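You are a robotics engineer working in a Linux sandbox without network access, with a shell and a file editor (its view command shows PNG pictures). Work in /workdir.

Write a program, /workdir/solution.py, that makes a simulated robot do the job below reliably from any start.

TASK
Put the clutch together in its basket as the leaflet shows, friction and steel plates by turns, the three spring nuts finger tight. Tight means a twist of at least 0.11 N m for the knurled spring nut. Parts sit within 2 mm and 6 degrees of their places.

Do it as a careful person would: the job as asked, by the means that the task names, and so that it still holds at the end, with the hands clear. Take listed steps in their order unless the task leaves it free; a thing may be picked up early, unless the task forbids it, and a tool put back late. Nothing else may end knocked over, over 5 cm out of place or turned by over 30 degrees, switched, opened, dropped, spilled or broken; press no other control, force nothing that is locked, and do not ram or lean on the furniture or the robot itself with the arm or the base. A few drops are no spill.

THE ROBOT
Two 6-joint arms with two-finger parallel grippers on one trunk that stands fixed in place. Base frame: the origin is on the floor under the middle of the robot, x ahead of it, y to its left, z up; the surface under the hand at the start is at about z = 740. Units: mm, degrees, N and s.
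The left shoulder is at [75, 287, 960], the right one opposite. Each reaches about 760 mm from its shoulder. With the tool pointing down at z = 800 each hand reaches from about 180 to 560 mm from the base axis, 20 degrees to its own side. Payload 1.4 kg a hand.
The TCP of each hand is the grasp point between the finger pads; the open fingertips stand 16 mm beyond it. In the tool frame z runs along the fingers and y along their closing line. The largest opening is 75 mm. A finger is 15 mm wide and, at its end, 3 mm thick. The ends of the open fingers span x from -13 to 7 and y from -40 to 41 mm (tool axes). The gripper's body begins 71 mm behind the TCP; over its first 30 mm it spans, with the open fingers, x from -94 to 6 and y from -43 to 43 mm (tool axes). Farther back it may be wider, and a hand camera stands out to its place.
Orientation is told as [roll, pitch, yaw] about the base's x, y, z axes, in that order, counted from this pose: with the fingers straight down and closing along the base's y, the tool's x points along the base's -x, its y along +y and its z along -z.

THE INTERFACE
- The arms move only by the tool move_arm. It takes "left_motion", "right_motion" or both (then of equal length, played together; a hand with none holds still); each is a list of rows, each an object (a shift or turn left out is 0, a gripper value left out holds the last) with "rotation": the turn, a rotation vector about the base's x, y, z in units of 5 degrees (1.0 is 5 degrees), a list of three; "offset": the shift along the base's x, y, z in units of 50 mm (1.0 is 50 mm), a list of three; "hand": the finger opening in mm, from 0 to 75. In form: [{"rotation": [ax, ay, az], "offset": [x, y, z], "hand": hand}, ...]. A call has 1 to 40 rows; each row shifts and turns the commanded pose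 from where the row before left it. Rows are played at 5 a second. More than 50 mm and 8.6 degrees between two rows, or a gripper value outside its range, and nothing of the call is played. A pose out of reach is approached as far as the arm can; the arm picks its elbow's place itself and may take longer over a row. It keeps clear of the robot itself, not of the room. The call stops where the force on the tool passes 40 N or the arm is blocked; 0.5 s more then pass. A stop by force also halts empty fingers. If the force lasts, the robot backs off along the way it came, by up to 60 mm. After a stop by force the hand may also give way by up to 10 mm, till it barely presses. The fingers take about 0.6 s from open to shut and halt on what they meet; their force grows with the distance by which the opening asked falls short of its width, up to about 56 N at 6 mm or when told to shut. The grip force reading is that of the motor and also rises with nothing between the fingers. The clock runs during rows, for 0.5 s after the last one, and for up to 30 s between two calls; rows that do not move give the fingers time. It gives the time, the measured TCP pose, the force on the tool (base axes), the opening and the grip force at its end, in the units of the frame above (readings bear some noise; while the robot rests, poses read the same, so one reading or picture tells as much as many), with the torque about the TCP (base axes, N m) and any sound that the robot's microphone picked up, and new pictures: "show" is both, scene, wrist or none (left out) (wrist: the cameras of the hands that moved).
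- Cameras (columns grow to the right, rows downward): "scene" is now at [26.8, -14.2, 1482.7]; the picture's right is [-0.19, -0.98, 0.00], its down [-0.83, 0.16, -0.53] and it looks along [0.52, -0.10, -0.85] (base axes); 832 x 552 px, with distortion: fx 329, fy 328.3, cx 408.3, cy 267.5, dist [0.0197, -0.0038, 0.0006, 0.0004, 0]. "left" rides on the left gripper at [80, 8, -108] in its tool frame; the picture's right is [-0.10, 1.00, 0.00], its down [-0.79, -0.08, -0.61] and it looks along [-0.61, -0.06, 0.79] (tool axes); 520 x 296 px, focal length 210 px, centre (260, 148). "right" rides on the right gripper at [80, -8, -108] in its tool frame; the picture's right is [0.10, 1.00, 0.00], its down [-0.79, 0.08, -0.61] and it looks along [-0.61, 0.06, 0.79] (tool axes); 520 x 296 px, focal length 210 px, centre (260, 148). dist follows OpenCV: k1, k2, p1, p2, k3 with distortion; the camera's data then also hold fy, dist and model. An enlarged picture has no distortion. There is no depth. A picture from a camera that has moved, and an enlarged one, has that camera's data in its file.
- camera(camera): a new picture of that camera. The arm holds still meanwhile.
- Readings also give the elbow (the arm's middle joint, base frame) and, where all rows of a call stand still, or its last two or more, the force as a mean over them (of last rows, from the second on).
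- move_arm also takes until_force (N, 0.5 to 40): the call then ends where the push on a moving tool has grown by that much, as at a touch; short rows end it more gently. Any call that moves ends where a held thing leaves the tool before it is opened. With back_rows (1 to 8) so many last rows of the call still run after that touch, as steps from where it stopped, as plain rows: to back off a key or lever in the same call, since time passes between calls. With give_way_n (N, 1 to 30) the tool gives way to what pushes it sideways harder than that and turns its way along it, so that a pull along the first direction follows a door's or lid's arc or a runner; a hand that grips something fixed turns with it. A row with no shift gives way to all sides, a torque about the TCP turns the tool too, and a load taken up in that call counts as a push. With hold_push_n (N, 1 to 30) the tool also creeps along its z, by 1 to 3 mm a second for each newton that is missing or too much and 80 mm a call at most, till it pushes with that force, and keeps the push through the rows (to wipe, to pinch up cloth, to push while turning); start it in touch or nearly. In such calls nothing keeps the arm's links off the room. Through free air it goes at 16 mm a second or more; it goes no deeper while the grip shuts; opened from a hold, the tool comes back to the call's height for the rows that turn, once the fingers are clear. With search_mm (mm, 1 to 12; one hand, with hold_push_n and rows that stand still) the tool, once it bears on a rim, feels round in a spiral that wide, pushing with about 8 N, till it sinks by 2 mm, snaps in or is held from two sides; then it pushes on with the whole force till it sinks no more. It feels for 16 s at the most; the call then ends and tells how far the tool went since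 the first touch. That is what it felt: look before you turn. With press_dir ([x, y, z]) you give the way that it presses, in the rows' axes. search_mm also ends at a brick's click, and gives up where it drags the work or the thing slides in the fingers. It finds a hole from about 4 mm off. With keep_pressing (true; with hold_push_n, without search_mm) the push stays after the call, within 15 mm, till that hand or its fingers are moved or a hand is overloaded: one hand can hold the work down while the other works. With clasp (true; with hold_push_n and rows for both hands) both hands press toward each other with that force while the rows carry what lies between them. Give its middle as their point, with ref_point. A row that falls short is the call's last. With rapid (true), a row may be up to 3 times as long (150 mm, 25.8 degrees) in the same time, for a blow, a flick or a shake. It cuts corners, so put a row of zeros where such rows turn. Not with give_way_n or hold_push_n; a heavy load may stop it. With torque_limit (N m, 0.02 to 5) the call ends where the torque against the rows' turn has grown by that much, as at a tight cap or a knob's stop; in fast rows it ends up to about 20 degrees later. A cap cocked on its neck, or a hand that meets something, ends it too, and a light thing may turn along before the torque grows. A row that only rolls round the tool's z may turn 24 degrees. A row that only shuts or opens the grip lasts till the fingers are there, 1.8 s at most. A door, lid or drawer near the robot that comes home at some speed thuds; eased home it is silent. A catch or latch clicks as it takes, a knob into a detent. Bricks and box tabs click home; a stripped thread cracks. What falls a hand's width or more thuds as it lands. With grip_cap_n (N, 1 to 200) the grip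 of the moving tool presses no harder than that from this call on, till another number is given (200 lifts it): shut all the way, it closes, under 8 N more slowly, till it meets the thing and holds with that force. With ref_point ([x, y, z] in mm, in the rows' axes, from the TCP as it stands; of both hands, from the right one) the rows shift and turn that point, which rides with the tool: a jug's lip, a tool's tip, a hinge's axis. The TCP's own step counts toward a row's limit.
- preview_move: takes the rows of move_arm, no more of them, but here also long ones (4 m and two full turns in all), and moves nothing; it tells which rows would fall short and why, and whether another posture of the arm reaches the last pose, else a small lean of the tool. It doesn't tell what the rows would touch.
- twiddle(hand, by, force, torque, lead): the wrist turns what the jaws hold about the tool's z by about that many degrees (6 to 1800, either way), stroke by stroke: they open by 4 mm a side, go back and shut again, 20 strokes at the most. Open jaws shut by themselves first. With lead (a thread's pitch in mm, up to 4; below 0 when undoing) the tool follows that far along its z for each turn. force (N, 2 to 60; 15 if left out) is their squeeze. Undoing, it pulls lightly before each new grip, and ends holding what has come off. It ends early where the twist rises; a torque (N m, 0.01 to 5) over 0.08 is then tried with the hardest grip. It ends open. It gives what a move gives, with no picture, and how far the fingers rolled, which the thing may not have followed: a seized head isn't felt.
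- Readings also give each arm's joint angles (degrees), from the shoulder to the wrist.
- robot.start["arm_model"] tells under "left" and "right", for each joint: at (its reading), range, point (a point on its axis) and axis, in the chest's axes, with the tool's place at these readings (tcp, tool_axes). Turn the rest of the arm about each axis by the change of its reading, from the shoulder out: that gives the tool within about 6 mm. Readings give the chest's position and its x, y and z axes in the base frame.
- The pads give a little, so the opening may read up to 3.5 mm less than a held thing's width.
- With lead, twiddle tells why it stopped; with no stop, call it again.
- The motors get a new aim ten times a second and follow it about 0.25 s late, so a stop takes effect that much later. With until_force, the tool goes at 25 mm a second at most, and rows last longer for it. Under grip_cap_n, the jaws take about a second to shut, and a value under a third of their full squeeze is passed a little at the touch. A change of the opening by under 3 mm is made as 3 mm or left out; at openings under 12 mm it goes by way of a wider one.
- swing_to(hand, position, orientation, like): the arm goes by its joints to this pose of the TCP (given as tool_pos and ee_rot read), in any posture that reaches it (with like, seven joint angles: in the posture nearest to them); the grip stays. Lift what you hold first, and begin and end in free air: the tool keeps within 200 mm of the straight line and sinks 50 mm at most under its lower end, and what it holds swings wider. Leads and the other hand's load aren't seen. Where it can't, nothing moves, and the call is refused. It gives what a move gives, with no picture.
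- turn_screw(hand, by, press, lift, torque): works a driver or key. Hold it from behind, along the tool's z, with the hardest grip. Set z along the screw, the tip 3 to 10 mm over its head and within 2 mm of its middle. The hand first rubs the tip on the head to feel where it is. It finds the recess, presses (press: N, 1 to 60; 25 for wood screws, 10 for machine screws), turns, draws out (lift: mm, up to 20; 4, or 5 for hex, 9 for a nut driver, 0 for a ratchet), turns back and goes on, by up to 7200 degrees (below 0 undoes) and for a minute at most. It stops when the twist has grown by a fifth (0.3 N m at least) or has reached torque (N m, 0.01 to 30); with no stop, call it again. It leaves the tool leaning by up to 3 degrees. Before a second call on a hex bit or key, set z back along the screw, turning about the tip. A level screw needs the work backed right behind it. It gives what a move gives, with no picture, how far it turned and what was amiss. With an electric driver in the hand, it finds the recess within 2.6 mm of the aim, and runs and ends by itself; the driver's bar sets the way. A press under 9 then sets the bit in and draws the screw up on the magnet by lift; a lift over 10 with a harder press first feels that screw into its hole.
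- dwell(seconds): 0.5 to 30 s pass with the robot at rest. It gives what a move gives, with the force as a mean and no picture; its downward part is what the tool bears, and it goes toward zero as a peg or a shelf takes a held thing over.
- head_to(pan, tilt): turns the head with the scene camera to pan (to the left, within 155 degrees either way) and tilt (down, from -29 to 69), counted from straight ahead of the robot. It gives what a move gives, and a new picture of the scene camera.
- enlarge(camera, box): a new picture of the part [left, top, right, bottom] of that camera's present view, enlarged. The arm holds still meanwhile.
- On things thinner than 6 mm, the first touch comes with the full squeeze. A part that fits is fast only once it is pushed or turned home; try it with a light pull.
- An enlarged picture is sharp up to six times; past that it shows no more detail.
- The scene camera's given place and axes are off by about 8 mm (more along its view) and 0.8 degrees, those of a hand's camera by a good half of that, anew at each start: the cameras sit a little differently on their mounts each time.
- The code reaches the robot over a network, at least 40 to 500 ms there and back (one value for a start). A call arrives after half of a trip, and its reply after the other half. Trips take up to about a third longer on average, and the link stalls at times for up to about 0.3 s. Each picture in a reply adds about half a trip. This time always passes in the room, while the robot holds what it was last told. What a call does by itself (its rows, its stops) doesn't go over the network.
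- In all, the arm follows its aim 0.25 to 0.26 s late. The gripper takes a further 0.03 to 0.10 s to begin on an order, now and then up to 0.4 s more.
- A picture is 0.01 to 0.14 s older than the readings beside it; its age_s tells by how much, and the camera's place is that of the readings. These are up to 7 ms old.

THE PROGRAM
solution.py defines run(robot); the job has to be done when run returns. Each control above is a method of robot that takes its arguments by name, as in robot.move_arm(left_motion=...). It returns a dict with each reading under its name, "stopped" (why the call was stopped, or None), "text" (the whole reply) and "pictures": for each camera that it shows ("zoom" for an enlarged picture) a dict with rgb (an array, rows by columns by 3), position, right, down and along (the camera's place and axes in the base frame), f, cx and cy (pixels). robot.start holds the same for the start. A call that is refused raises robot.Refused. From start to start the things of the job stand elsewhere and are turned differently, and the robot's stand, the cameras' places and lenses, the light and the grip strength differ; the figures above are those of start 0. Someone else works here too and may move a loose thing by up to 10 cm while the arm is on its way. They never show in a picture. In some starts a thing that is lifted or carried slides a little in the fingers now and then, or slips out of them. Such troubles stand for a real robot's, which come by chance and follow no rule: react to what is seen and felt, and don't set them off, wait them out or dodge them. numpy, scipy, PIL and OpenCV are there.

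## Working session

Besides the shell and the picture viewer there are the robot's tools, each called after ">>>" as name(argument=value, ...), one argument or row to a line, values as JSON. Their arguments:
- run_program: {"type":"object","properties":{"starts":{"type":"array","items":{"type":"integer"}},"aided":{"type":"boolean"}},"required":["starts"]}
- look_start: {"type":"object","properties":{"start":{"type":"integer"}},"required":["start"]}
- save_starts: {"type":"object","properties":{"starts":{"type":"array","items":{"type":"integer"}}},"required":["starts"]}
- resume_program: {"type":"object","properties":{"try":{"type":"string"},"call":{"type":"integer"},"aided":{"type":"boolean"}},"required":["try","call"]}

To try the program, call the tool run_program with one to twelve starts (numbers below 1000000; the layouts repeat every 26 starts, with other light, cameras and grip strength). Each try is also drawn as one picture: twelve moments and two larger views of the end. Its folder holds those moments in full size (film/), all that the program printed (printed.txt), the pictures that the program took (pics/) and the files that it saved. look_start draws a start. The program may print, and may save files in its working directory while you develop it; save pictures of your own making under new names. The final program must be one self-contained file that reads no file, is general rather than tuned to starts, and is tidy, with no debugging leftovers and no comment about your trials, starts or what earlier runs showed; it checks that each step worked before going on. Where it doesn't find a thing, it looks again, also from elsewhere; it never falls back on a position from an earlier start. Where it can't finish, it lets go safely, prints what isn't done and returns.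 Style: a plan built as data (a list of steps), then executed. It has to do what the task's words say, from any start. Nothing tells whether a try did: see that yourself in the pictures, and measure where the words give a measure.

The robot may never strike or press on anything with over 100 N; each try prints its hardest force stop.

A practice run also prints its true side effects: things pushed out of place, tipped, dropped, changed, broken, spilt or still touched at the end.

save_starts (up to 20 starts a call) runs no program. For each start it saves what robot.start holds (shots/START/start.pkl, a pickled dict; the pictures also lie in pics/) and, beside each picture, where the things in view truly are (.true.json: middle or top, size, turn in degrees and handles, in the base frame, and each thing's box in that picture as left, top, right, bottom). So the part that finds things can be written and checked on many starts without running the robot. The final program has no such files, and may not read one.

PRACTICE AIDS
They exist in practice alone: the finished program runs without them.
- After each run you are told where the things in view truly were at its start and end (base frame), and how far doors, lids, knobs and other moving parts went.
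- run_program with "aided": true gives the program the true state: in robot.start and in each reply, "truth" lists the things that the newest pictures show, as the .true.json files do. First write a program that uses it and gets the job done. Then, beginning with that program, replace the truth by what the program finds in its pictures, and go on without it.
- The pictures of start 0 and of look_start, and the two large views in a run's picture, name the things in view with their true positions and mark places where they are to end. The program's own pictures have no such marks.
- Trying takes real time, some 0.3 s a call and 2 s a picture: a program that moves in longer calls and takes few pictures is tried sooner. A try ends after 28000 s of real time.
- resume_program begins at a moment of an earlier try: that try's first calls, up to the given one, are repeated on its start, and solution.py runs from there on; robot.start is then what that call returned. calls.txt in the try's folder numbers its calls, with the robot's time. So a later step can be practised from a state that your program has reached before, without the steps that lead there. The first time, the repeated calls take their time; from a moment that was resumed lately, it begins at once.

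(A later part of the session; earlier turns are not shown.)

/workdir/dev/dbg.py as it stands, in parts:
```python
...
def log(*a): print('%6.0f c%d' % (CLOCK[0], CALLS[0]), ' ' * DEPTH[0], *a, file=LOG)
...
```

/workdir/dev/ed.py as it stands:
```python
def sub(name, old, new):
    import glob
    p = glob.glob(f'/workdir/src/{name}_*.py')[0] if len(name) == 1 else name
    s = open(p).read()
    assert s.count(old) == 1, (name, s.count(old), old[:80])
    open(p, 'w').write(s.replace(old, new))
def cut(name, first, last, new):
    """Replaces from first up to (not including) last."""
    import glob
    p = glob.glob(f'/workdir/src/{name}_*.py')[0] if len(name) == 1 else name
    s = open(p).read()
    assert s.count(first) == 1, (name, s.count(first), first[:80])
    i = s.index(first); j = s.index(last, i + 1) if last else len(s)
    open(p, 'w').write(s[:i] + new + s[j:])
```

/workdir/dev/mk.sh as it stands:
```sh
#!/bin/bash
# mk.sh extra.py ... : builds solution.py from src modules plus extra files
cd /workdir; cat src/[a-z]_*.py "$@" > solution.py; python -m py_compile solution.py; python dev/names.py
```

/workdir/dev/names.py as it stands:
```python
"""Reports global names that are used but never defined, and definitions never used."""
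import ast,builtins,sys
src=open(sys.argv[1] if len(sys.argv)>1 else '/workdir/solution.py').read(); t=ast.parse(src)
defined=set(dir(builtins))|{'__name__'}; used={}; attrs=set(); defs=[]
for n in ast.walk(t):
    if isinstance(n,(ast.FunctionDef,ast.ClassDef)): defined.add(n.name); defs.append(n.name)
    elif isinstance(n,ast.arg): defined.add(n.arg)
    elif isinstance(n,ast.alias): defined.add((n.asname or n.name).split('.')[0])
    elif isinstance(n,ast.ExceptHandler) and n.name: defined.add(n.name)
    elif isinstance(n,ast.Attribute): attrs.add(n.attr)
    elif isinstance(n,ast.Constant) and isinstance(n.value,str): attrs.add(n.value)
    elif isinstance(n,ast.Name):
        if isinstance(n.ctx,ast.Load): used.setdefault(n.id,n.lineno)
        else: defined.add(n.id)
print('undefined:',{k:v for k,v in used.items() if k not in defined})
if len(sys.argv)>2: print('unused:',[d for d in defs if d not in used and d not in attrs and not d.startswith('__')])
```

```bash
cd /workdir; for r in runs/02[457]_start*; do awk -v r=$r '/===== /{s=$0} /worked False/{ if (s ~ /nut/) print r, $0}' $r/log.txt; done | cut -c6-150;  for r in runs/027_start*; do awk -v r=$r '/===== /{s=$0} /worked True/{ if (s ~ /nut/) print r, $0}' $r/log.txt; done | cut -c6-120
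```

```text
027_start11   1588 c1219   worked False [-2.6  1.1  0.4 -0.3 -2.2 -0.3] in hand [ 1.2  0.1 -1.5  0.  -0.8  0.3]
027_start11   1730 c1364   worked False [-2.4  1.5  0.5 -0.3 -2.1 -0. ] in hand [ 0.1  0.2 -0.6 -0.4 -1.5  0.6]
027_start11   1754 c1393   worked False [-2.4  1.6  0.8 -0.3  0.1 -0.2] in hand [ 0.1  0.1 -0.6 -0.3 -3.1  0.6]
027_start11   1777 c1422   worked False [-2.5  1.9  0.9 -0.3 -0.1 -0.1] in hand [ 0.4  0.1 -0.8 -0.4 -4.2  0.6]
027_start0    931 c623   worked True [ 0.   0.1  0.2  0.1  0.  -0. ] in hand [-0.4  0.1 -0.3 -0.2 -0.2 -0.4]
027_start0   1269 c792   worked True [-0.7 -0.1  0.2  1.1 -1.3  0.2] in hand [-0.2  0.1 -0.9  0.1 -0.6  0.4]
027_start0   1870 c1197   worked True [-0.5 -0.3  0.6  0.4  0.  -0.2] in hand [ 0.1  0.  -1.   0.3  0.2  0.2]
027_start1   1153 c676   worked True [-0.3  0.4  0.5  0.  -0.3 -0.4] in hand [ 0.5  0.2 -0.4 -0.  -0.9  0.2]
027_start1   1497 c806   worked True [-0.7  0.4  0.2 -0.  -0.7 -0.2] in hand [-0.3  0.1 -0.6 -0.1 -0.1  0.1]
027_start1   1940 c1020   worked True [-0.2 -0.2  0.5  0.3 -1.  -0.5] in hand [ 1.7 -0.1 -1.6  0.6  0.2  0.5]
027_start10   1174 c679   worked True [ 0.2  0.3  0.4  0.  -0.1 -0.4] in hand [-0.1  0.1 -1.4 -0.3 -0.1 -0.1]
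027_start11    955 c755   worked True [ 0.5 -0.2  0.5 -0.2 -0.9  0.2] in hand [ 0.9  0.1 -1.2  0.2  1.1 -0.2]
027_start12    777 c560   worked True [ 0.3 -0.3  0.4  0.1 -0.  -0. ] in hand [-0.3  0.1  0.1 -0.5 -0.1 -0.1]
027_start12   1059 c682   worked True [-0.6  0.8  0.4  0.2 -0.2  0. ] in hand [-0.7 -0.  -0.4  0.4  0.1  0.2]
027_start2    925 c706   worked True [-0.1  0.6  0.5 -0.   0.1  0. ] in hand [-0.7  0.2  1.2 -0.  -0.7  0.3]
027_start2   1246 c906   worked True [-0.8  0.8  0.4 -0.2  0.  -0.4] in hand [ 0.   0.1 -0.5 -0.3 -0.7 -0.2]
027_start2   1570 c1083   worked True [-1.1  0.5  0.6 -0.2  0.1 -0.1] in hand [-0.3  0.1 -0.2 -0.2  1.  -0.1]
027_start3    893 c569   worked True [ 0.4  0.1  0.2  0.  -0.5 -0.1] in hand [-0.3 -0.1  0.6  0.   0.3  0.2]
027_start3   1195 c699   worked True [-0.8 -0.1  0.5 -0.1 -0.1 -0.1] in hand [-0.7 -0.   0.9  0.   0.1 -0. ]
027_start3   1512 c841   worked True [-0.3  0.3  0.6 -0.1 -0.  -0. ] in hand [ 0.8 -0.2  0.6  0.1  0.  -0.3]
027_start4    782 c608   worked True [ 0.3  0.1  0.5  0.  -0.1 -0.2] in hand [ 1.2  0.  -0.  -0.1  0.7  0.4]
027_start4   1051 c739   worked True [-0.8 -0.2  0.7  0.1  0.2 -0.2] in hand [-0.1 -0.  -0.9  0.  -0.1  0.1]
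027_start4   1329 c884   worked True [ 0.1  0.1  0.6  0.1 -0.2 -0.2] in hand [ 1.  -0.  -1.6 -0.4  0.2 -0.7]
027_start5    925 c579   worked True [-0.4  0.4  0.4  0.1 -0.2  0. ] in hand [-0.3  0.1 -0.  -0.2 -0.4  0. ]
027_start5   1221 c697   worked True [-1.   0.5  0.5  0.3 -0.3 -0.5] in hand [ 2.1  0.1 -1.2 -0.2  2.6  0.2]
027_start5   1530 c818   worked True [-0.7 -0.3  0.4  0.4 -0.2 -0.3] in hand [ 1.2  0.1 -1.7 -0.2 -0.5  0.1]
027_start6    755 c561   worked True [ 0.1  0.1  0.5 -0.  -0.3 -0.1] in hand [-1.4  0.1 -0.2 -0.3 -0.4 -0. ]
027_start6   1030 c684   worked True [-0.5 -0.1  0.5 -0.  -0.4 -0.2] in hand [-0.1  0.1  0.9 -0.3 -0.4 -0. ]
027_start6   1298 c802   worked True [ 0.4  0.3  0.2 -0.1 -0.5  0.3] in hand [ 0.8  0.1 -0.1  0.2 -0.1  0.1]
027_start7    668 c456   worked True [-0.3  0.7  0.4 -0.  -0.1  0.5] in hand [ 0.8  0.  -0.7  0.2 -0.1 -0.2]
027_start7   1064 c704   worked True [-1.6  0.8  0.6 -0.3 -0.  -0.1] in hand [ 0.9  0.1 -1.2  0.2 -0.7  0.2]
```

```bash
cd /workdir; PYTHONPATH=dev python -c "
from ed import *
sub('b','((90, 0), (84.3, 0))','((90, 0), (84.7, 0))')"; for k in hub pressure spring; do echo $k; for r in runs/027_start*; do awk -v k=$k '/===== /{s=$0} /worked/{ if (s ~ k) print $0}' $r/log.txt; done | sed 's/.*worked \([TF]\)[a-z]* \[ *\([^ ]*\) *\([^ ]*\) *\([^ ]*\) .*/\1\4/' | tr '\n' ' '; echo; done; dev/mk.sh dev/dbg.py
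```

```text
hub
T-1.4 T0.6 T-10. T0.4 F2.8 T-0.7 T0.4 T-1.6 T0.8 T-5. T0.7 T-4.9 T0.7 T-7.7 T0.7 T-4.3 T0.3 T-4.8 T0.5 T-1.7 T0.2 T-4.7 T0.5 T-5.5 T0.4 T-9.7 T0.5 
pressure
T-6.1 T-0.1 T-0.4 T-4.6 T-7.9 T-1.9 T-9.8 T-3.8 T-7.6 T-1.6 T-7.8 T-1.8 T0.1 T-6.5 T-7.3 T-1.3 T-4.8 T-6.8 T-3.9 T-5.1 T-5.9 T0.1 
spring
T-5. T-4. T-8.3 T-1.3 T-9. T-2. T-3.2 T-7.2 T-5.3 T-5.9 F10.6 F13. T-6.2 T0.8 T-5.6 T-4.6 T-7.3 T-0.3 T-5.4 T-4.3 T-7.2 T-0.2 T-7.2 T-0.2 T-5.6 T-4.5 T-6. T-5.5 F0.4 T-10.1 T-3.1 T-3.8 T-3.6 T-6.4 T0.6 T-1.9 T0.1 F12. T-6.2 T0.8 T-2.3 T-3.8 T-3.4 T-4.9 T-2.8 T-2.5 T-11.5 T-4.5 F12.8 T-10.7 T-3.7 F12.7 F-7.2 T-4.9 T-0.7 T-7.2 T-0.2 T-6.6 T0.4 T-6.3 T0.7 T-7.8 T-0.8 F-0.2 T-7.3 T-0.3 T-6.4 T0.6 T-1.8 T-7.6 T-8.2 T-1.2 T-8.1 T-1.1 
undefined: {}
```

```bash
cd /workdir; PYTHONPATH=dev python -c "
from ed import *
sub('b','((62, 0), (49, 0), (36, 0))','((62, 0), (49, 0), (36.7, 0))')"; dev/mk.sh dev/dbg.py dev/y4.py; cat dev/y4.py; nproc
```

```text
undefined: {}

del PLAN[6:]
2
```

>>> run_program(
  starts=[11],
)

```text
start 11: the program ran to its end; ended at 260 s after 203 calls; force stops 0; side effects: none; picture: runs/031_start11/film.png
truly, at the start (base frame, mm): clutch hub middle [719.0, 196.0, 774.0], turned 89.0 degrees; friction plate middle [630.0, 355.0, 760.0], turned -90.0 degrees; steel clutch plate middle [630.0, -105.0, 759.0], turned -90.0 degrees; friction plate middle [465.0, 355.0, 760.0], turned -90.0 degrees; steel clutch plate middle [630.0, -255.0, 759.0], turned -90.0 degrees; friction plate middle [465.0, 205.0, 760.0], turned -90.0 degrees; pressure plate middle [430.0, -231.0, 759.0], turned 92.0 degrees; clutch spring middle [488.0, 17.0, 759.0], turned -25.0 degrees; clutch spring middle [540.0, -83.0, 759.0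], turned -78.0 degrees; clutch spring middle [461.0, -113.0, 759.0], turned -17.0 degrees; knurled spring nut middle [440.0, -40.0, 755.0], turned -90.0 degrees; knurled spring nut middle [398.0, -63.0, 755.0], turned 121.0 degrees; knurled spring nut middle [384.0, -142.0, 755.0], turned 18.0 degrees; clutch parts board middle [545.0, 50.0, 749.0], turned -90.0 degrees; clutch basket middle [615.0, 50.0, 778.0], turned -90.0 degrees
truly, at the end (base frame, mm): clutch hub middle [615.0, 49.0, 811.0], turned 30.0 degrees; friction plate middle [630.0, 355.0, 760.0], turned -90.0 degrees; steel clutch plate middle [615.0, 49.0, 793.0], turned -30.0 degrees; friction plate middle [615.0, 49.0, 791.0], turned -150.0 degrees; steel clutch plate middle [630.0, -255.0, 759.0], turned -90.0 degrees; friction plate middle [615.0, 50.0, 796.0], turned -90.0 degrees; pressure plate middle [430.0, -231.0, 759.0], turned 92.0 degrees; clutch spring middle [488.0, 17.0, 759.0], turned -25.0 degrees; clutch spring middle [540.0, -83.0, 759.0], turned -78.0 degrees; clutch spring middle [461.0, -113.0, 759.0], turned -17.0 degrees; knurled spring nut middle [440.0, -40.0, 755.0], turned -90.0 degrees; knurled spring nut middle [398.0, -63.0, 755.0], turned 121.0 degrees; knurled spring nut middle [384.0, -142.0, 755.0], turned 18.0 degrees; clutch basket middle [615.0, 50.0, 778.0], turned -90.0 degrees; clutch parts board middle [545.0, 50.0, 749.0], turned -90.0 degrees; leaflet middle [837.0, -162.0, 873.0], turned -92.0 degrees
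Done: find the basket
Done: calibrate the hands
Done: put in the hub
Done: put in friction plate 1
Done: put in steel plate 1
Done: put in friction plate 2
```

```bash
cd /workdir; cat runs/031_start11/anchor.txt; grep -n "!!\|SOUND\|STOPPED\|REFUSED\|LIES" runs/031_start11/log.txt | cut -c1-200
```

```text
A 2 l 0.0 0.2 0.0 0.1 0.1 0.0
A 4 r 0.3 1.1 0.3 -0.1 -0.1 0.2
A 10 l 2.2 -0.9 -2.0 0.0 0.0 0.0
A 13 l 0.1 0.1 0.1 -0.0 0.0 -0.1
A 16 l -0.5 0.1 -0.7 0.0 0.1 0.0
A 21 l 0.1 -1.4 -1.1 -0.1 0.2 -0.2
A 23 r -0.2 0.7 -1.4 -0.1 0.1 0.1
A 26 r 0.1 -0.3 -0.1 0.0 0.0 0.0
A 29 r -0.3 0.4 0.4 0.0 -0.1 0.1
A 32 r -0.8 0.3 -0.6 0.1 0.2 0.0
A 41 l -0.4 -1.3 -0.2 -0.0 0.0 -0.1
A 58 l -1.6 2.1 -4.3 0.2 0.6 0.0
A 84 l -0.7 0.6 -1.3 -0.1 0.2 0.1
A 99 l -2.2 0.4 -3.3 0.2 0.3 -0.0
A 129 l 0.0 0.1 -0.3 0.0 0.1 0.0
A 131 r 0.0 -0.4 -3.1 -0.0 0.1 0.1
A 145 r -0.5 -0.1 -1.5 -0.1 0.2 -0.0
A 167 r 0.2 0.3 -0.7 -0.1 0.2 0.1
A 169 l 0.2 -0.2 -1.0 0.0 0.1 -0.1
A 186 l -0.9 0.6 -1.7 0.1 0.2 0.1
100:   116 c82  LIES [-0.5 -0.   0.3 -0.3 -0.1 -0.2] 0.52
138:   166 c127  LIES [ 0.2 -0.4  0.4 -0.  -0.1 -0.5] 0.56
170:   212 c165  LIES [ 0.1  0.6  1.2 -0.  -0.   0. ] 0.67
204:   260 c203  LIES [ 0.2  0.7  0.4 -0.  -0.1  0.2] 0.57
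```

```bash
cd /workdir; dev/mk.sh dev/dbg.py; cat > dev/st.sh <<'E'
#!/bin/bash
# st.sh RUN : short status of each start of a run
for r in /workdir/runs/$1_start*; do echo "== $(basename $r) $(tail -1 $r/log.txt | cut -c1-60) jumps $(grep -c 'anchor jump' $r/log.txt)"; awk '/=====/{s=$4" "$5" "$6" "$7" "$8} /!!|SOUND|STOPPED|REFUSED| rub [^-]| relay \[| seek/{print s " |" $0}' $r/log.txt | sed 's/  */ /g' | cut -c1-${2:-150}; done
E
chmod +x dev/st.sh
```

```text
undefined: {}
```

>>> run_program(
  starts=[7,8,9,10,11,12,26,27,28,29,30,32],
)

```text
start 7: the program ran to its end; ended at 1705 s after 932 calls; force stops 0; side effects: none; picture: runs/032_start7/film.png
truly, at the start (base frame, mm): clutch hub middle [630.0, 155.0, 775.0], turned -90.0 degrees; friction plate middle [630.0, 305.0, 760.0], turned -90.0 degrees; steel clutch plate middle [630.0, -155.0, 759.0], turned -90.0 degrees; friction plate middle [465.0, 305.0, 760.0], turned -90.0 degrees; steel clutch plate middle [630.0, -305.0, 759.0], turned -90.0 degrees; friction plate middle [465.0, 155.0, 760.0], turned -90.0 degrees; pressure plate middle [454.0, -364.0, 759.0], turned 47.0 degrees; clutch spring middle [535.0, -106.0, 759.0], turned 31.0 degrees; clutch spring middle [473.0, -159.0, 759.0], turned -59.0 degrees; clutch spring middle [529.0, -234.0, 759.0], turned -155.0 degrees; knurled spring nut middle [413.0, -62.0, 755.0], turned -27.0 degrees; knurled spring nut middle [383.0, -141.0, 755.0], turned -67.0 degrees; knurled spring nut middle [385.0, -246.0, 755.0], turned -114.0 degrees; clutch parts board middle [545.0, 0.0, 749.0], turned -90.0 degrees; clutch basket middle [615.0, 0.0, 778.0], turned -90.0 degrees
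truly, at the end (base frame, mm): clutch hub middle [615.0, 0.0, 811.0], turned -91.0 degrees; friction plate middle [615.0, 0.0, 791.0], turned -151.0 degrees; steel clutch plate middle [615.0, 0.0, 799.0], turned -30.0 degrees; friction plate middle [615.0, 0.0, 796.0], turned -151.0 degrees; steel clutch plate middle [615.0, 0.0, 793.0], turned -31.0 degrees; friction plate middle [615.0, 0.0, 801.0], turned -91.0 degrees; pressure plate middle [615.0, 0.0, 813.0], turned 150.0 degrees; clutch spring middle [604.0, 20.0, 817.0], turned 45.0 degrees; clutch spring middle [638.0, 0.0, 817.0], turned -61.0 degrees; clutch spring middle [604.0, -19.0, 817.0], turned -137.0 degrees; knurled spring nut middle [638.0, -1.0, 834.0], turned -26.0 degrees; knurled spring nut middle [604.0, 19.0, 834.0], turned -86.0 degrees; knurled spring nut middle [604.0, -20.0, 834.0], turned -150.0 degrees
Done: find the basket
Done: calibrate the hands
Done: put in the hub
Done: put in friction plate 1
Done: put in steel plate 1
Done: put in friction plate 2
Done: put in steel plate 2
put in friction plate 3: stopped in row 5 (left hand): the held thing left the tool; the commanded pose is now the measured one
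Done: put in friction plate 3
Done: put on the pressure plate
Done: put on spring 1
Done: put on spring 2
Done: put on spring 3
Done: screw on nut 1
Done: screw on nut 2
Done: screw on nut 3
Done: withdraw and check

start 8: the program ran to its end; ended at 1481 s after 872 calls; force stops 0; side effects: none; picture: runs/032_start8/film.png
truly, at the start (base frame, mm): clutch hub middle [630.0, 155.0, 775.0], turned -90.0 degrees; friction plate middle [630.0, 305.0, 760.0], turned -90.0 degrees; steel clutch plate middle [630.0, -155.0, 759.0], turned -90.0 degrees; friction plate middle [465.0, 305.0, 760.0], turned -90.0 degrees; steel clutch plate middle [630.0, -305.0, 759.0], turned -90.0 degrees; friction plate middle [465.0, 155.0, 760.0], turned -90.0 degrees; pressure plate middle [464.0, -376.0, 759.0], turned 39.0 degrees; clutch spring middle [479.0, -46.0, 759.0], turned -90.0 degrees; clutch spring middle [492.0, -100.0, 759.0], turned 151.0 degrees; clutch spring middle [500.0, -190.0, 759.0], turned -90.0 degrees; knurled spring nut middle [435.0, -47.0, 755.0], turned -98.0 degrees; knurled spring nut middle [424.0, -139.0, 755.0], turned -93.0 degrees; knurled spring nut middle [400.0, -191.0, 755.0], turned 105.0 degrees; clutch parts board middle [545.0, 0.0, 749.0], turned -90.0 degrees; clutch basket middle [615.0, 0.0, 778.0], turned -90.0 degrees
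truly, at the end (base frame, mm): clutch hub middle [615.0, 0.0, 811.0], turned -91.0 degrees; friction plate middle [615.0, 0.0, 791.0], turned -151.0 degrees; friction plate middle [615.0, 0.0, 796.0], turned -151.0 degrees; steel clutch plate middle [615.0, 0.0, 793.0], turned -31.0 degrees; friction plate middle [615.0, 0.0, 802.0], turned -91.0 degrees; pressure plate middle [614.0, 0.0, 813.0], turned 150.0 degrees; clutch spring middle [637.0, 0.0, 817.0], turned -79.0 degrees; clutch spring middle [603.0, -19.0, 817.0], turned 148.0 degrees; clutch spring middle [603.0, 20.0, 817.0], turned -60.0 degrees; knurled spring nut middle [637.0, -1.0, 834.0], turned -90.0 degrees; knurled spring nut middle [603.0, -20.0, 834.0], turned -124.0 degrees; knurled spring nut middle [604.0, 19.0, 834.0], turned 81.0 degrees
Done: find the basket
Done: calibrate the hands
Done: put in the hub
Done: put in friction plate 1
Done: put in steel plate 1
Done: put in friction plate 2
Done: put in steel plate 2
Done: put in friction plate 3
Done: put on the pressure plate
Done: put on spring 1
Done: put on spring 2
Done: put on spring 3
Done: screw on nut 1
Done: screw on nut 2
Done: screw on nut 3
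Done: withdraw and check

start 9: the program ran to its end; ended at 1549 s after 875 calls; force stops 0; side effects: none; picture: runs/032_start9/film.png
truly, at the start (base frame, mm): clutch hub middle [688.0, 51.0, 775.0], turned 83.0 degrees; friction plate middle [630.0, 205.0, 760.0], turned -90.0 degrees; steel clutch plate middle [630.0, -255.0, 759.0], turned -90.0 degrees; friction plate middle [465.0, 205.0, 760.0], turned -90.0 degrees; steel clutch plate middle [630.0, -405.0, 759.0], turned -90.0 degrees; friction plate middle [465.0, 55.0, 760.0], turned -90.0 degrees; pressure plate middle [422.0, -431.0, 759.0], turned 3.0 degrees; clutch spring middle [500.0, -190.0, 759.0], turned -90.0 degrees; clutch spring middle [552.0, -236.0, 759.0], turned 155.0 degrees; clutch spring middle [543.0, -302.0, 759.0], turned -167.0 degrees; knurled spring nut middle [481.0, -152.0, 755.0], turned -77.0 degrees; knurled spring nut middle [422.0, -274.0, 755.0], turned -134.0 degrees; knurled spring nut middle [364.0, -287.0, 749.0], turned 86.0 degrees; clutch parts board middle [545.0, -100.0, 749.0], turned -90.0 degrees; clutch basket middle [615.0, -100.0, 778.0], turned -90.0 degrees
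truly, at the end (base frame, mm): clutch hub middle [615.0, -100.0, 811.0], turned 30.0 degrees; friction plate middle [615.0, -100.0, 796.0], turned -150.0 degrees; friction plate middle [614.0, -100.0, 802.0], turned -150.0 degrees; steel clutch plate middle [614.0, -100.0, 793.0], turned -30.0 degrees; friction plate middle [615.0, -100.0, 791.0], turned -30.0 degrees; pressure plate middle [614.0, -100.0, 813.0], turned 30.0 degrees; clutch spring middle [636.0, -100.0, 817.0], turned -77.0 degrees; clutch spring middle [603.0, -81.0, 817.0], turned 171.0 degrees; clutch spring middle [603.0, -119.0, 817.0], turned -120.0 degrees; knurled spring nut middle [637.0, -100.0, 834.0], turned -111.0 degrees; knurled spring nut middle [604.0, -81.0, 834.0], turned -127.0 degrees; knurled spring nut middle [364.0, -287.0, 749.0], turned 86.0 degrees
Done: find the basket
Done: calibrate the hands
Done: put in the hub
Done: put in friction plate 1
Done: put in steel plate 1
Done: put in friction plate 2
Done: put in steel plate 2
Done: put in friction plate 3
Done: put on the pressure plate
Done: put on spring 1
Done: put on spring 2
put on spring 3: the spring does not go in
Done: put on spring 3
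Done: screw on nut 1
Done: screw on nut 2
screw on nut 3: no nut is found that can be taken
screw on nut 3: no nut is found that can be taken
screw on nut 3: no nut is found that can be taken
screw on nut 3: no nut is found that can be taken
screw on nut 3: no nut is found that can be taken
screw on nut 3: no nut is found that can be taken
Not done: screw on nut 3; withdraw and check

start 10: the program ran to its end; ended at 2084 s after 982 calls; force stops 0; side effects: none; picture: runs/032_start10/film.png
truly, at the start (base frame, mm): clutch hub middle [630.0, 55.0, 775.0], turned -90.0 degrees; friction plate middle [630.0, 205.0, 760.0], turned -90.0 degrees; steel clutch plate middle [630.0, -255.0, 759.0], turned -90.0 degrees; friction plate middle [465.0, 205.0, 760.0], turned -90.0 degrees; steel clutch plate middle [630.0, -405.0, 759.0], turned -90.0 degrees; friction plate middle [465.0, 55.0, 760.0], turned -90.0 degrees; pressure plate middle [462.0, -450.0, 759.0], turned -172.0 degrees; clutch spring middle [534.0, -198.0, 759.0], turned 14.0 degrees; clutch spring middle [527.0, -273.0, 759.0], turned 148.0 degrees; clutch spring middle [539.0, -323.0, 759.0], turned -90.0 degrees; knurled spring nut middle [493.0, -141.0, 755.0], turned 76.0 degrees; knurled spring nut middle [410.0, -222.0, 755.0], turned 100.0 degrees; knurled spring nut middle [382.0, -301.0, 755.0], turned -62.0 degrees; clutch parts board middle [545.0, -100.0, 749.0], turned -90.0 degrees; clutch basket middle [615.0, -100.0, 778.0], turned -90.0 degrees
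truly, at the end (base frame, mm): clutch hub middle [615.0, -100.0, 811.0], turned -91.0 degrees; friction plate middle [615.0, -100.0, 801.0], turned -151.0 degrees; steel clutch plate middle [616.0, -100.0, 799.0], turned -31.0 degrees; friction plate middle [615.0, -100.0, 791.0], turned -151.0 degrees; friction plate middle [615.0, -100.0, 796.0], turned -91.0 degrees; pressure plate middle [615.0, -100.0, 813.0], turned -91.0 degrees; clutch spring middle [637.0, -100.0, 817.0], turned 28.0 degrees; clutch spring middle [604.0, -120.0, 817.0], turned -178.0 degrees; clutch spring middle [604.0, -81.0, 817.0], turned -91.0 degrees; knurled spring nut middle [604.0, -80.0, 834.0], turned 30.0 degrees; knurled spring nut middle [638.0, -101.0, 834.0], turned 55.0 degrees; knurled spring nut middle [604.0, -119.0, 834.0], turned -119.0 degrees
Done: find the basket
Done: calibrate the hands
Done: put in the hub
Done: put in friction plate 1
Done: put in steel plate 1
Done: put in friction plate 2
Done: put in steel plate 2
Done: put in friction plate 3
Done: put on the pressure plate
Done: put on spring 1
put on spring 2: the spring is not seen where it was
Done: put on spring 2
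Done: put on spring 3
Done: screw on nut 1
Done: screw on nut 2
Done: screw on nut 3
Done: withdraw and check

start 11: the program ran to its end; ended at 1694 s after 955 calls; force stops 0; side effects: none; picture: runs/032_start11/film.png
truly, at the start (base frame, mm): clutch hub middle [719.0, 196.0, 774.0], turned 89.0 degrees; friction plate middle [630.0, 355.0, 760.0], turned -90.0 degrees; steel clutch plate middle [630.0, -105.0, 759.0], turned -90.0 degrees; friction plate middle [465.0, 355.0, 760.0], turned -90.0 degrees; steel clutch plate middle [630.0, -255.0, 759.0], turned -90.0 degrees; friction plate middle [465.0, 205.0, 760.0], turned -90.0 degrees; pressure plate middle [430.0, -231.0, 759.0], turned 92.0 degrees; clutch spring middle [488.0, 17.0, 759.0], turned -25.0 degrees; clutch spring middle [540.0, -83.0, 759.0], turned -78.0 degrees; clutch spring middle [461.0, -113.0, 759.0], turned -17.0 degrees; knurled spring nut middle [440.0, -40.0, 755.0], turned -90.0 degrees; knurled spring nut middle [398.0, -63.0, 755.0], turned 121.0 degrees; knurled spring nut middle [384.0, -142.0, 755.0], turned 18.0 degrees; clutch parts board middle [545.0, 50.0, 749.0], turned -90.0 degrees; clutch basket middle [615.0, 50.0, 778.0], turned -90.0 degrees
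truly, at the end (base frame, mm): clutch hub middle [615.0, 49.0, 811.0], turned 29.0 degrees; friction plate middle [615.0, 50.0, 791.0], turned -151.0 degrees; steel clutch plate middle [615.0, 50.0, 799.0], turned -30.0 degrees; friction plate middle [615.0, 50.0, 796.0], turned -151.0 degrees; steel clutch plate middle [615.0, 49.0, 793.0], turned -30.0 degrees; friction plate middle [615.0, 50.0, 801.0], turned -91.0 degrees; pressure plate middle [615.0, 50.0, 813.0], turned 150.0 degrees; clutch spring middle [603.0, 69.0, 817.0], turned -27.0 degrees; clutch spring middle [603.0, 31.0, 817.0], turned -80.0 degrees; clutch spring middle [637.0, 50.0, 817.0], turned -5.0 degrees; knurled spring nut middle [638.0, 49.0, 834.0], turned -97.0 degrees; knurled spring nut middle [604.0, 69.0, 834.0], turned 81.0 degrees; knurled spring nut middle [604.0, 30.0, 834.0], turned -9.0 degrees
Done: find the basket
Done: calibrate the hands
Done: put in the hub
Done: put in friction plate 1
Done: put in steel plate 1
Done: put in friction plate 2
Done: put in steel plate 2
Done: put in friction plate 3
Done: put on the pressure plate
Done: put on spring 1
Done: put on spring 2
Done: put on spring 3
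Done: screw on nut 1
Done: screw on nut 2
Done: screw on nut 3
Done: withdraw and check

start 12: the program ran to its end; ended at 1759 s after 1000 calls; force stops 0; side effects: none; picture: runs/032_start12/film.png
truly, at the start (base frame, mm): clutch hub middle [646.0, 158.0, 775.0], turned -163.0 degrees; friction plate middle [580.0, 305.0, 760.0], turned -90.0 degrees; steel clutch plate middle [580.0, -155.0, 759.0], turned -90.0 degrees; friction plate middle [415.0, 305.0, 760.0], turned -90.0 degrees; steel clutch plate middle [580.0, -305.0, 759.0], turned -90.0 degrees; friction plate middle [415.0, 155.0, 760.0], turned -90.0 degrees; pressure plate middle [387.0, -327.0, 759.0], turned -18.0 degrees; clutch spring middle [448.0, -38.0, 759.0], turned -161.0 degrees; clutch spring middle [495.0, -110.0, 759.0], turned 45.0 degrees; clutch spring middle [451.0, -206.0, 759.0], turned -107.0 degrees; knurled spring nut middle [397.0, -19.0, 755.0], turned -134.0 degrees; knurled spring nut middle [321.0, -139.0, 751.0], turned 111.0 degrees; knurled spring nut middle [358.0, -186.0, 755.0], turned -73.0 degrees; clutch parts board middle [495.0, 0.0, 749.0], turned -90.0 degrees; clutch basket middle [565.0, 0.0, 778.0], turned -90.0 degrees
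truly, at the end (base frame, mm): clutch hub middle [565.0, -1.0, 811.0], turned 148.0 degrees; friction plate middle [565.0, 0.0, 791.0], turned -151.0 degrees; steel clutch plate middle [565.0, -1.0, 799.0], turned -31.0 degrees; friction plate middle [565.0, 0.0, 796.0], turned -151.0 degrees; steel clutch plate middle [565.0, -1.0, 793.0], turned -31.0 degrees; friction plate middle [565.0, 0.0, 801.0], turned -151.0 degrees; pressure plate middle [565.0, -1.0, 813.0], turned 29.0 degrees; clutch spring middle [554.0, 19.0, 817.0], turned -164.0 degrees; clutch spring middle [587.0, -1.0, 817.0], turned 59.0 degrees; clutch spring middle [554.0, -20.0, 817.0], turned -93.0 degrees; knurled spring nut middle [555.0, 19.0, 834.0], turned -173.0 degrees; knurled spring nut middle [553.0, -20.0, 834.0], turned 152.0 degrees; knurled spring nut middle [588.0, -1.0, 834.0], turned -60.0 degrees
Done: find the basket
Done: calibrate the hands
put in the hub: stopped in row 5 (left hand): the held thing left the tool; the commanded pose is now the measured one
Done: put in the hub
Done: put in friction plate 1
Done: put in steel plate 1
Done: put in friction plate 2
Done: put in steel plate 2
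put in friction plate 3: the friction plate has slid in the fingers
put in friction plate 3: stopped in row 4 (left hand): the held thing left the tool; the commanded pose is now the measured one
Done: put in friction plate 3
put on the pressure plate: the pressure plate is not seen where it was
Done: put on the pressure plate
Done: put on spring 1
Done: put on spring 2
Done: put on spring 3
Done: screw on nut 1
Done: screw on nut 2
Done: screw on nut 3
Done: withdraw and check

start 26: the program ran to its end; ended at 1633 s after 900 calls; force stops 0; side effects: none; picture: runs/032_start26/film.png
truly, at the start (base frame, mm): clutch hub middle [619.0, 114.0, 775.0], turned 101.0 degrees; friction plate middle [580.0, 255.0, 760.0], turned -90.0 degrees; steel clutch plate middle [580.0, -205.0, 759.0], turned -90.0 degrees; friction plate middle [415.0, 255.0, 760.0], turned -90.0 degrees; steel clutch plate middle [580.0, -355.0, 759.0], turned -90.0 degrees; friction plate middle [415.0, 105.0, 760.0], turned -90.0 degrees; pressure plate middle [353.0, -403.0, 759.0], turned -170.0 degrees; clutch spring middle [420.0, -109.0, 759.0], turned 171.0 degrees; clutch spring middle [441.0, -174.0, 759.0], turned -63.0 degrees; clutch spring middle [489.0, -236.0, 759.0], turned -149.0 degrees; knurled spring nut middle [352.0, -96.0, 755.0], turned 162.0 degrees; knurled spring nut middle [360.0, -204.0, 755.0], turned -100.0 degrees; knurled spring nut middle [335.0, -296.0, 755.0], turned -109.0 degrees; clutch parts board middle [495.0, -50.0, 749.0], turned -90.0 degrees; clutch basket middle [565.0, -50.0, 778.0], turned -90.0 degrees
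truly, at the end (base frame, mm): clutch hub middle [565.0, -51.0, 811.0], turned 29.0 degrees; friction plate middle [565.0, -50.0, 791.0], turned -151.0 degrees; steel clutch plate middle [565.0, -51.0, 799.0], turned -30.0 degrees; friction plate middle [565.0, -50.0, 796.0], turned -151.0 degrees; steel clutch plate middle [565.0, -51.0, 793.0], turned -31.0 degrees; friction plate middle [565.0, -50.0, 802.0], turned -151.0 degrees; pressure plate middle [565.0, -51.0, 813.0], turned -90.0 degrees; clutch spring middle [587.0, -51.0, 817.0], turned -136.0 degrees; clutch spring middle [553.0, -70.0, 817.0], turned -61.0 degrees; clutch spring middle [554.0, -32.0, 817.0], turned -131.0 degrees; knurled spring nut middle [554.0, -31.0, 834.0], turned 124.0 degrees; knurled spring nut middle [587.0, -51.0, 834.0], turned -92.0 degrees; knurled spring nut middle [553.0, -70.0, 834.0], turned -140.0 degrees
Done: find the basket
Done: calibrate the hands
Done: put in the hub
Done: put in friction plate 1
Done: put in steel plate 1
Done: put in friction plate 2
Done: put in steel plate 2
Done: put in friction plate 3
Done: put on the pressure plate
Done: put on spring 1
Done: put on spring 2
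Done: put on spring 3
Done: screw on nut 1
Done: screw on nut 2
Done: screw on nut 3
Done: withdraw and check

start 27: the program ran to its end; ended at 1630 s after 848 calls; force stops 0; side effects: none; picture: runs/032_start27/film.png
truly, at the start (base frame, mm): clutch hub middle [704.0, 169.0, 775.0], turned 11.0 degrees; friction plate middle [630.0, 305.0, 760.0], turned -90.0 degrees; steel clutch plate middle [630.0, -155.0, 759.0], turned -90.0 degrees; friction plate middle [465.0, 305.0, 760.0], turned -90.0 degrees; steel clutch plate middle [630.0, -305.0, 759.0], turned -90.0 degrees; friction plate middle [465.0, 155.0, 760.0], turned -90.0 degrees; pressure plate middle [404.0, -379.0, 759.0], turned 54.0 degrees; clutch spring middle [500.0, -90.0, 759.0], turned -90.0 degrees; clutch spring middle [537.0, -129.0, 759.0], turned -13.0 degrees; clutch spring middle [480.0, -190.0, 759.0], turned -172.0 degrees; knurled spring nut middle [405.0, -78.0, 755.0], turned -132.0 degrees; knurled spring nut middle [440.0, -116.0, 755.0], turned -94.0 degrees; knurled spring nut middle [424.0, -207.0, 755.0], turned 6.0 degrees; clutch parts board middle [545.0, 0.0, 749.0], turned -90.0 degrees; clutch basket middle [615.0, 0.0, 778.0], turned -90.0 degrees
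truly, at the end (base frame, mm): clutch hub middle [615.0, 0.0, 811.0], turned 30.0 degrees; friction plate middle [615.0, 0.0, 791.0], turned -151.0 degrees; steel clutch plate middle [615.0, 0.0, 799.0], turned -30.0 degrees; friction plate middle [615.0, 0.0, 796.0], turned -151.0 degrees; steel clutch plate middle [615.0, 0.0, 793.0], turned -30.0 degrees; friction plate middle [615.0, 0.0, 801.0], turned -91.0 degrees; pressure plate middle [615.0, 0.0, 813.0], turned 150.0 degrees; clutch spring middle [605.0, 20.0, 817.0], turned -75.0 degrees; clutch spring middle [604.0, -19.0, 817.0], turned 1.0 degrees; clutch spring middle [638.0, 0.0, 817.0], turned -155.0 degrees; knurled spring nut middle [604.0, -20.0, 834.0], turned 169.0 degrees; knurled spring nut middle [638.0, -1.0, 834.0], turned -126.0 degrees; knurled spring nut middle [604.0, 19.0, 834.0], turned -11.0 degrees
Done: find the basket
Done: calibrate the hands
Done: put in the hub
Done: put in friction plate 1
Done: put in steel plate 1
Done: put in friction plate 2
Done: put in steel plate 2
Done: put in friction plate 3
Done: put on the pressure plate
Done: put on spring 1
Done: put on spring 2
Done: put on spring 3
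Done: screw on nut 1
Done: screw on nut 2
Done: screw on nut 3
Done: withdraw and check

start 28: the program ran to its end; ended at 1519 s after 852 calls; force stops 0; side effects: none; picture: runs/032_start28/film.png
truly, at the start (base frame, mm): clutch hub middle [671.0, 175.0, 773.0], turned 93.0 degrees; friction plate middle [580.0, 305.0, 760.0], turned -90.0 degrees; steel clutch plate middle [580.0, -155.0, 759.0], turned -90.0 degrees; friction plate middle [415.0, 305.0, 760.0], turned -90.0 degrees; steel clutch plate middle [580.0, -305.0, 759.0], turned -90.0 degrees; friction plate middle [415.0, 155.0, 760.0], turned -90.0 degrees; pressure plate middle [417.0, -378.0, 759.0], turned 120.0 degrees; clutch spring middle [450.0, -90.0, 759.0], turned -90.0 degrees; clutch spring middle [450.0, -140.0, 759.0], turned -90.0 degrees; clutch spring middle [485.0, -174.0, 759.0], turned 25.0 degrees; knurled spring nut middle [372.0, -72.0, 755.0], turned -179.0 degrees; knurled spring nut middle [418.0, -156.0, 755.0], turned -68.0 degrees; knurled spring nut middle [311.0, -209.0, 746.0], turned 27.0 degrees; clutch parts board middle [495.0, 0.0, 749.0], turned -90.0 degrees; clutch basket middle [565.0, 0.0, 778.0], turned -90.0 degrees
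truly, at the end (base frame, mm): clutch hub middle [565.0, -1.0, 811.0], turned 29.0 degrees; friction plate middle [565.0, 0.0, 791.0], turned -151.0 degrees; steel clutch plate middle [565.0, -1.0, 799.0], turned -30.0 degrees; friction plate middle [565.0, 0.0, 796.0], turned -151.0 degrees; steel clutch plate middle [565.0, 0.0, 793.0], turned -30.0 degrees; friction plate middle [565.0, 0.0, 801.0], turned -151.0 degrees; pressure plate middle [565.0, 0.0, 813.0], turned 149.0 degrees; clutch spring middle [587.0, -1.0, 817.0], turned -76.0 degrees; clutch spring middle [554.0, 18.0, 817.0], turned -94.0 degrees; clutch spring middle [554.0, -19.0, 817.0], turned 55.0 degrees; knurled spring nut middle [554.0, 19.0, 834.0], turned 155.0 degrees; knurled spring nut middle [554.0, -20.0, 834.0], turned -117.0 degrees; knurled spring nut middle [588.0, -1.0, 834.0], turned 33.0 degrees
Done: find the basket
Done: calibrate the hands
Done: put in the hub
put in friction plate 1: the friction plate has slid in the fingers
Done: put in friction plate 1
Done: put in steel plate 1
Done: put in friction plate 2
Done: put in steel plate 2
Done: put in friction plate 3
Done: put on the pressure plate
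Done: put on spring 1
Done: put on spring 2
Done: put on spring 3
Done: screw on nut 1
Done: screw on nut 2
Done: screw on nut 3
Done: withdraw and check

start 29: the program ran to its end; ended at 1842 s after 868 calls; force stops 0; side effects: none; picture: runs/032_start29/film.png
truly, at the start (base frame, mm): clutch hub middle [600.0, 57.0, 775.0], turned 73.0 degrees; friction plate middle [530.0, 205.0, 760.0], turned -90.0 degrees; steel clutch plate middle [530.0, -255.0, 759.0], turned -90.0 degrees; friction plate middle [365.0, 205.0, 760.0], turned -90.0 degrees; steel clutch plate middle [530.0, -405.0, 759.0], turned -90.0 degrees; friction plate middle [365.0, 55.0, 760.0], turned -90.0 degrees; pressure plate middle [316.0, -392.0, 759.0], turned 11.0 degrees; clutch spring middle [415.0, -176.0, 759.0], turned 77.0 degrees; clutch spring middle [449.0, -233.0, 759.0], turned 26.0 degrees; clutch spring middle [408.0, -301.0, 759.0], turned -123.0 degrees; knurled spring nut middle [312.0, -193.0, 755.0], turned 170.0 degrees; knurled spring nut middle [355.0, -228.0, 755.0], turned 88.0 degrees; knurled spring nut middle [365.0, -298.0, 755.0], turned -4.0 degrees; clutch parts board middle [445.0, -100.0, 749.0], turned -90.0 degrees; clutch basket middle [515.0, -100.0, 778.0], turned -90.0 degrees
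truly, at the end (base frame, mm): clutch hub middle [515.0, -100.0, 811.0], turned 29.0 degrees; friction plate middle [515.0, -100.0, 791.0], turned -151.0 degrees; steel clutch plate middle [515.0, -100.0, 799.0], turned -30.0 degrees; friction plate middle [515.0, -100.0, 796.0], turned -151.0 degrees; steel clutch plate middle [515.0, -100.0, 793.0], turned -31.0 degrees; friction plate middle [515.0, -100.0, 802.0], turned -91.0 degrees; pressure plate middle [515.0, -100.0, 813.0], turned 30.0 degrees; clutch spring middle [537.0, -101.0, 817.0], turned 105.0 degrees; clutch spring middle [504.0, -80.0, 817.0], turned 59.0 degrees; clutch spring middle [503.0, -120.0, 817.0], turned -59.0 degrees; knurled spring nut middle [537.0, -100.0, 834.0], turned 144.0 degrees; knurled spring nut middle [503.0, -120.0, 834.0], turned 54.0 degrees; knurled spring nut middle [504.0, -81.0, 834.0], turned 9.0 degrees
Done: find the basket
Done: calibrate the hands
Done: put in the hub
Done: put in friction plate 1
Done: put in steel plate 1
Done: put in friction plate 2
Done: put in steel plate 2
Done: put in friction plate 3
Done: put on the pressure plate
Done: put on spring 1
Done: put on spring 2
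Done: put on spring 3
Done: screw on nut 1
Done: screw on nut 2
Done: screw on nut 3
Done: withdraw and check

start 30: the program ran to its end; ended at 1429 s after 855 calls; force stops 0; side effects: none; picture: runs/032_start30/film.png
truly, at the start (base frame, mm): clutch hub middle [580.0, 55.0, 775.0], turned -90.0 degrees; friction plate middle [580.0, 205.0, 760.0], turned -90.0 degrees; steel clutch plate middle [580.0, -255.0, 759.0], turned -90.0 degrees; friction plate middle [415.0, 205.0, 760.0], turned -90.0 degrees; steel clutch plate middle [580.0, -405.0, 759.0], turned -90.0 degrees; friction plate middle [415.0, 55.0, 760.0], turned -90.0 degrees; pressure plate middle [382.0, -440.0, 759.0], turned -172.0 degrees; clutch spring middle [450.0, -190.0, 759.0], turned -90.0 degrees; clutch spring middle [488.0, -225.0, 759.0], turned -79.0 degrees; clutch spring middle [453.0, -277.0, 759.0], turned 37.0 degrees; knurled spring nut middle [428.0, -152.0, 755.0], turned -176.0 degrees; knurled spring nut middle [411.0, -255.0, 755.0], turned 87.0 degrees; knurled spring nut middle [343.0, -313.0, 755.0], turned 14.0 degrees; clutch parts board middle [495.0, -100.0, 749.0], turned -90.0 degrees; clutch basket middle [565.0, -100.0, 778.0], turned -90.0 degrees
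truly, at the end (base frame, mm): clutch hub middle [565.0, -101.0, 811.0], turned -90.0 degrees; friction plate middle [565.0, -100.0, 796.0], turned -151.0 degrees; steel clutch plate middle [565.0, -101.0, 799.0], turned -30.0 degrees; friction plate middle [565.0, -100.0, 802.0], turned -151.0 degrees; steel clutch plate middle [565.0, -100.0, 793.0], turned -30.0 degrees; friction plate middle [565.0, -101.0, 791.0], turned -30.0 degrees; pressure plate middle [565.0, -100.0, 813.0], turned -91.0 degrees; clutch spring middle [587.0, -101.0, 817.0], turned -60.0 degrees; clutch spring middle [554.0, -82.0, 817.0], turned -30.0 degrees; clutch spring middle [553.0, -120.0, 817.0], turned 1.0 degrees; knurled spring nut middle [554.0, -81.0, 834.0], turned 165.0 degrees; knurled spring nut middle [554.0, -120.0, 834.0], turned 56.0 degrees; knurled spring nut middle [588.0, -101.0, 834.0], turned 40.0 degrees
Done: find the basket
Done: calibrate the hands
Done: put in the hub
Done: put in friction plate 1
Done: put in steel plate 1
Done: put in friction plate 2
Done: put in steel plate 2
Done: put in friction plate 3
Done: put on the pressure plate
Done: put on spring 1
Done: put on spring 2
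Done: put on spring 3
Done: screw on nut 1
Done: screw on nut 2
Done: screw on nut 3
Done: withdraw and check

start 32: the program ran to its end; ended at 1907 s after 876 calls; force stops 0; side effects: none; picture: runs/032_start32/film.png
truly, at the start (base frame, mm): clutch hub middle [676.0, 88.0, 775.0], turned 93.0 degrees; friction plate middle [630.0, 255.0, 760.0], turned -90.0 degrees; steel clutch plate middle [630.0, -205.0, 759.0], turned -90.0 degrees; friction plate middle [465.0, 255.0, 760.0], turned -90.0 degrees; steel clutch plate middle [630.0, -355.0, 759.0], turned -90.0 degrees; friction plate middle [465.0, 105.0, 760.0], turned -90.0 degrees; pressure plate middle [476.0, -384.0, 759.0], turned 154.0 degrees; clutch spring middle [497.0, -102.0, 759.0], turned -19.0 degrees; clutch spring middle [522.0, -184.0, 759.0], turned -109.0 degrees; clutch spring middle [527.0, -235.0, 759.0], turned -102.0 degrees; knurled spring nut middle [450.0, -116.0, 755.0], turned 28.0 degrees; knurled spring nut middle [407.0, -159.0, 755.0], turned -19.0 degrees; knurled spring nut middle [435.0, -269.0, 755.0], turned 110.0 degrees; clutch parts board middle [545.0, -50.0, 749.0], turned -90.0 degrees; clutch basket middle [615.0, -50.0, 778.0], turned -90.0 degrees
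truly, at the end (base frame, mm): clutch hub middle [615.0, -51.0, 811.0], turned 29.0 degrees; friction plate middle [615.0, -50.0, 791.0], turned -150.0 degrees; steel clutch plate middle [615.0, -51.0, 799.0], turned -30.0 degrees; friction plate middle [615.0, -50.0, 796.0], turned -150.0 degrees; steel clutch plate middle [615.0, -51.0, 793.0], turned -31.0 degrees; friction plate middle [615.0, -50.0, 801.0], turned -90.0 degrees; pressure plate middle [615.0, -50.0, 813.0], turned 150.0 degrees; clutch spring middle [604.0, -32.0, 817.0], turned -23.0 degrees; clutch spring middle [637.0, -51.0, 817.0], turned -96.0 degrees; clutch spring middle [603.0, -70.0, 817.0], turned -88.0 degrees; knurled spring nut middle [638.0, -51.0, 834.0], turned -32.0 degrees; knurled spring nut middle [604.0, -70.0, 834.0], turned -91.0 degrees; knurled spring nut middle [604.0, -31.0, 834.0], turned 87.0 degrees
Done: find the basket
Done: calibrate the hands
Done: put in the hub
Done: put in friction plate 1
Done: put in steel plate 1
Done: put in friction plate 2
Done: put in steel plate 2
Done: put in friction plate 3
put on the pressure plate: the pressure plate is not seen where it was
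Done: put on the pressure plate
Done: put on spring 1
Done: put on spring 2
Done: put on spring 3
Done: screw on nut 1
Done: screw on nut 2
Done: screw on nut 3
Done: withdraw and check
```

```bash
cd /workdir; cp -r src dev/src_032; dev/st.sh 032 140; grep -h "STOCK nut" runs/032_start9/log.txt | tail -8
```

```text
== 032_start10   2083 c982  END cpu 190 jumps 3
put on spring 2 | 854 c485 !! take Mishap the spring is not seen where it was
== 032_start11   1694 c955  END cpu 202 jumps 1
put in steel plate 2 | 320 c244 rub steel plate(608.5 46.5 803.5 | 1.5 lean 2.2) (609.0 47.2 798.5 | 0.7 lean 0.2)
put in steel plate 2 | 349 c260 rub steel plate(608.8 46.6 803.8 | 1.4 lean 1.8) (609.0 47.2 798.5 | 0.1 lean 0.0)
put in steel plate 2 | 371 c277 rub steel plate(609.3 46.7 802.0 | 1.3 lean 3.2) (609.1 47.1 798.5 | 0.7 lean 0.1)
put in steel plate 2 | 400 c293 rub steel plate(609.2 47.3 803.0 | 2.1 lean 0.2) (609.0 47.2 798.6 | 0.9 lean 0.1)
== 032_start12   1759 c1000  END cpu 269 jumps 2
put in the hub | 112 c65 STOPPED stopped in row 5 (left hand): the held thing left the tool; the commanded pose is now the measured one
put in the hub | 112 c65 !! take Mishap stopped in row 5 (left hand): the held thing left the tool; the commanded pose is now the measured o
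put in steel plate 2 | 416 c298 rub steel plate(564.8 -5.5 799.6 | 0.0 lean 2.6) (565.2 -5.0 796.7 | -0.2 lean 0.1)
put in friction plate 3 | 469 c332 !! set_in Mishap the friction plate has slid in the fingers
put in friction plate 3 | 525 c362 STOPPED stopped in row 4 (left hand): the held thing left the tool; the commanded pose is now the measure
put in friction plate 3 | 525 c362 !! set_in Mishap stopped in row 4 (left hand): the held thing left the tool; the commanded pose is now th
put on the pressure plate | 615 c426 !! take Mishap the pressure plate is not seen where it was
== 032_start26   1633 c900  END cpu 223 jumps 3
== 032_start27   1629 c848  END cpu 173 jumps 1
== 032_start28   1518 c852  END cpu 194 jumps 0
put in friction plate 1 | 184 c129 !! set_in Mishap the friction plate has slid in the fingers
== 032_start29   1841 c868  END cpu 180 jumps 2
== 032_start30   1429 c855  END cpu 173 jumps 2
== 032_start32   1906 c876  END cpu 195 jumps 0
put on the pressure plate | 599 c330 !! take Mishap the pressure plate is not seen where it was
== 032_start7   1704 c932  END cpu 204 jumps 6
put in friction plate 3 | 372 c264 STOPPED stopped in row 5 (left hand): the held thing left the tool; the commanded pose is now the measure
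put in friction plate 3 | 372 c264 !! take Mishap stopped in row 5 (left hand): the held thing left the tool; the commanded pose is now the 
screw on nut 2 | 1201 c734 STOPPED stopped in row 9 (left hand): the held thing left the tool; the commanded pose is now the measured one
== 032_start8   1480 c872  END cpu 174 jumps 0
== 032_start9   1549 c875  END cpu 223 jumps 8
put on spring 3 | 799 c525 !! set_in Mishap the spring does not go in
screw on nut 3 | 1510 c850 relay [nut(381.6 -287.9 751.4 | 177.4 lean 90.0)]
screw on nut 3 | 1520 c857 relay [nut(381.5 -288.1 751.4 | 177.4 lean 90.0)]
screw on nut 3 | 1525 c861 relay [nut(381.5 -288.3 751.4 | 177.5 lean 90.0)]
screw on nut 3 | 1531 c865 relay [nut(381.4 -288.5 751.4 | 177.4 lean 90.0)]
screw on nut 3 | 1537 c869 relay [nut(381.3 -288.7 751.4 | 177.5 lean 90.0)]
screw on nut 3 | 1543 c873 relay [nut(381.3 -288.8 751.4 | 177.4 lean 90.0)]
   822 c543   STOCK nut(381.6 -287.9 751.3 | 177.4 lean 90.0) 0.57
   822 c543   STOCK nut(490.9 -151.2 751.3 | 0.0 lean 0.0) 0.62
   822 c543   STOCK nut(432.5 -274.0 751.3 | 0.0 lean 0.0) 0.59
  1520 c857   STOCK nut(381.5 -288.1 751.4 | 177.4 lean 90.0) 0.58
  1525 c861   STOCK nut(381.5 -288.3 751.4 | 177.5 lean 90.0) 0.57
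  1531 c865   STOCK nut(381.4 -288.5 751.4 | 177.4 lean 90.0) 0.57
  1537 c869   STOCK nut(381.3 -288.7 751.4 | 177.5 lean 90.0) 0.57
  1543 c873   STOCK nut(381.3 -288.8 751.4 | 177.4 lean 90.0) 0.57
```

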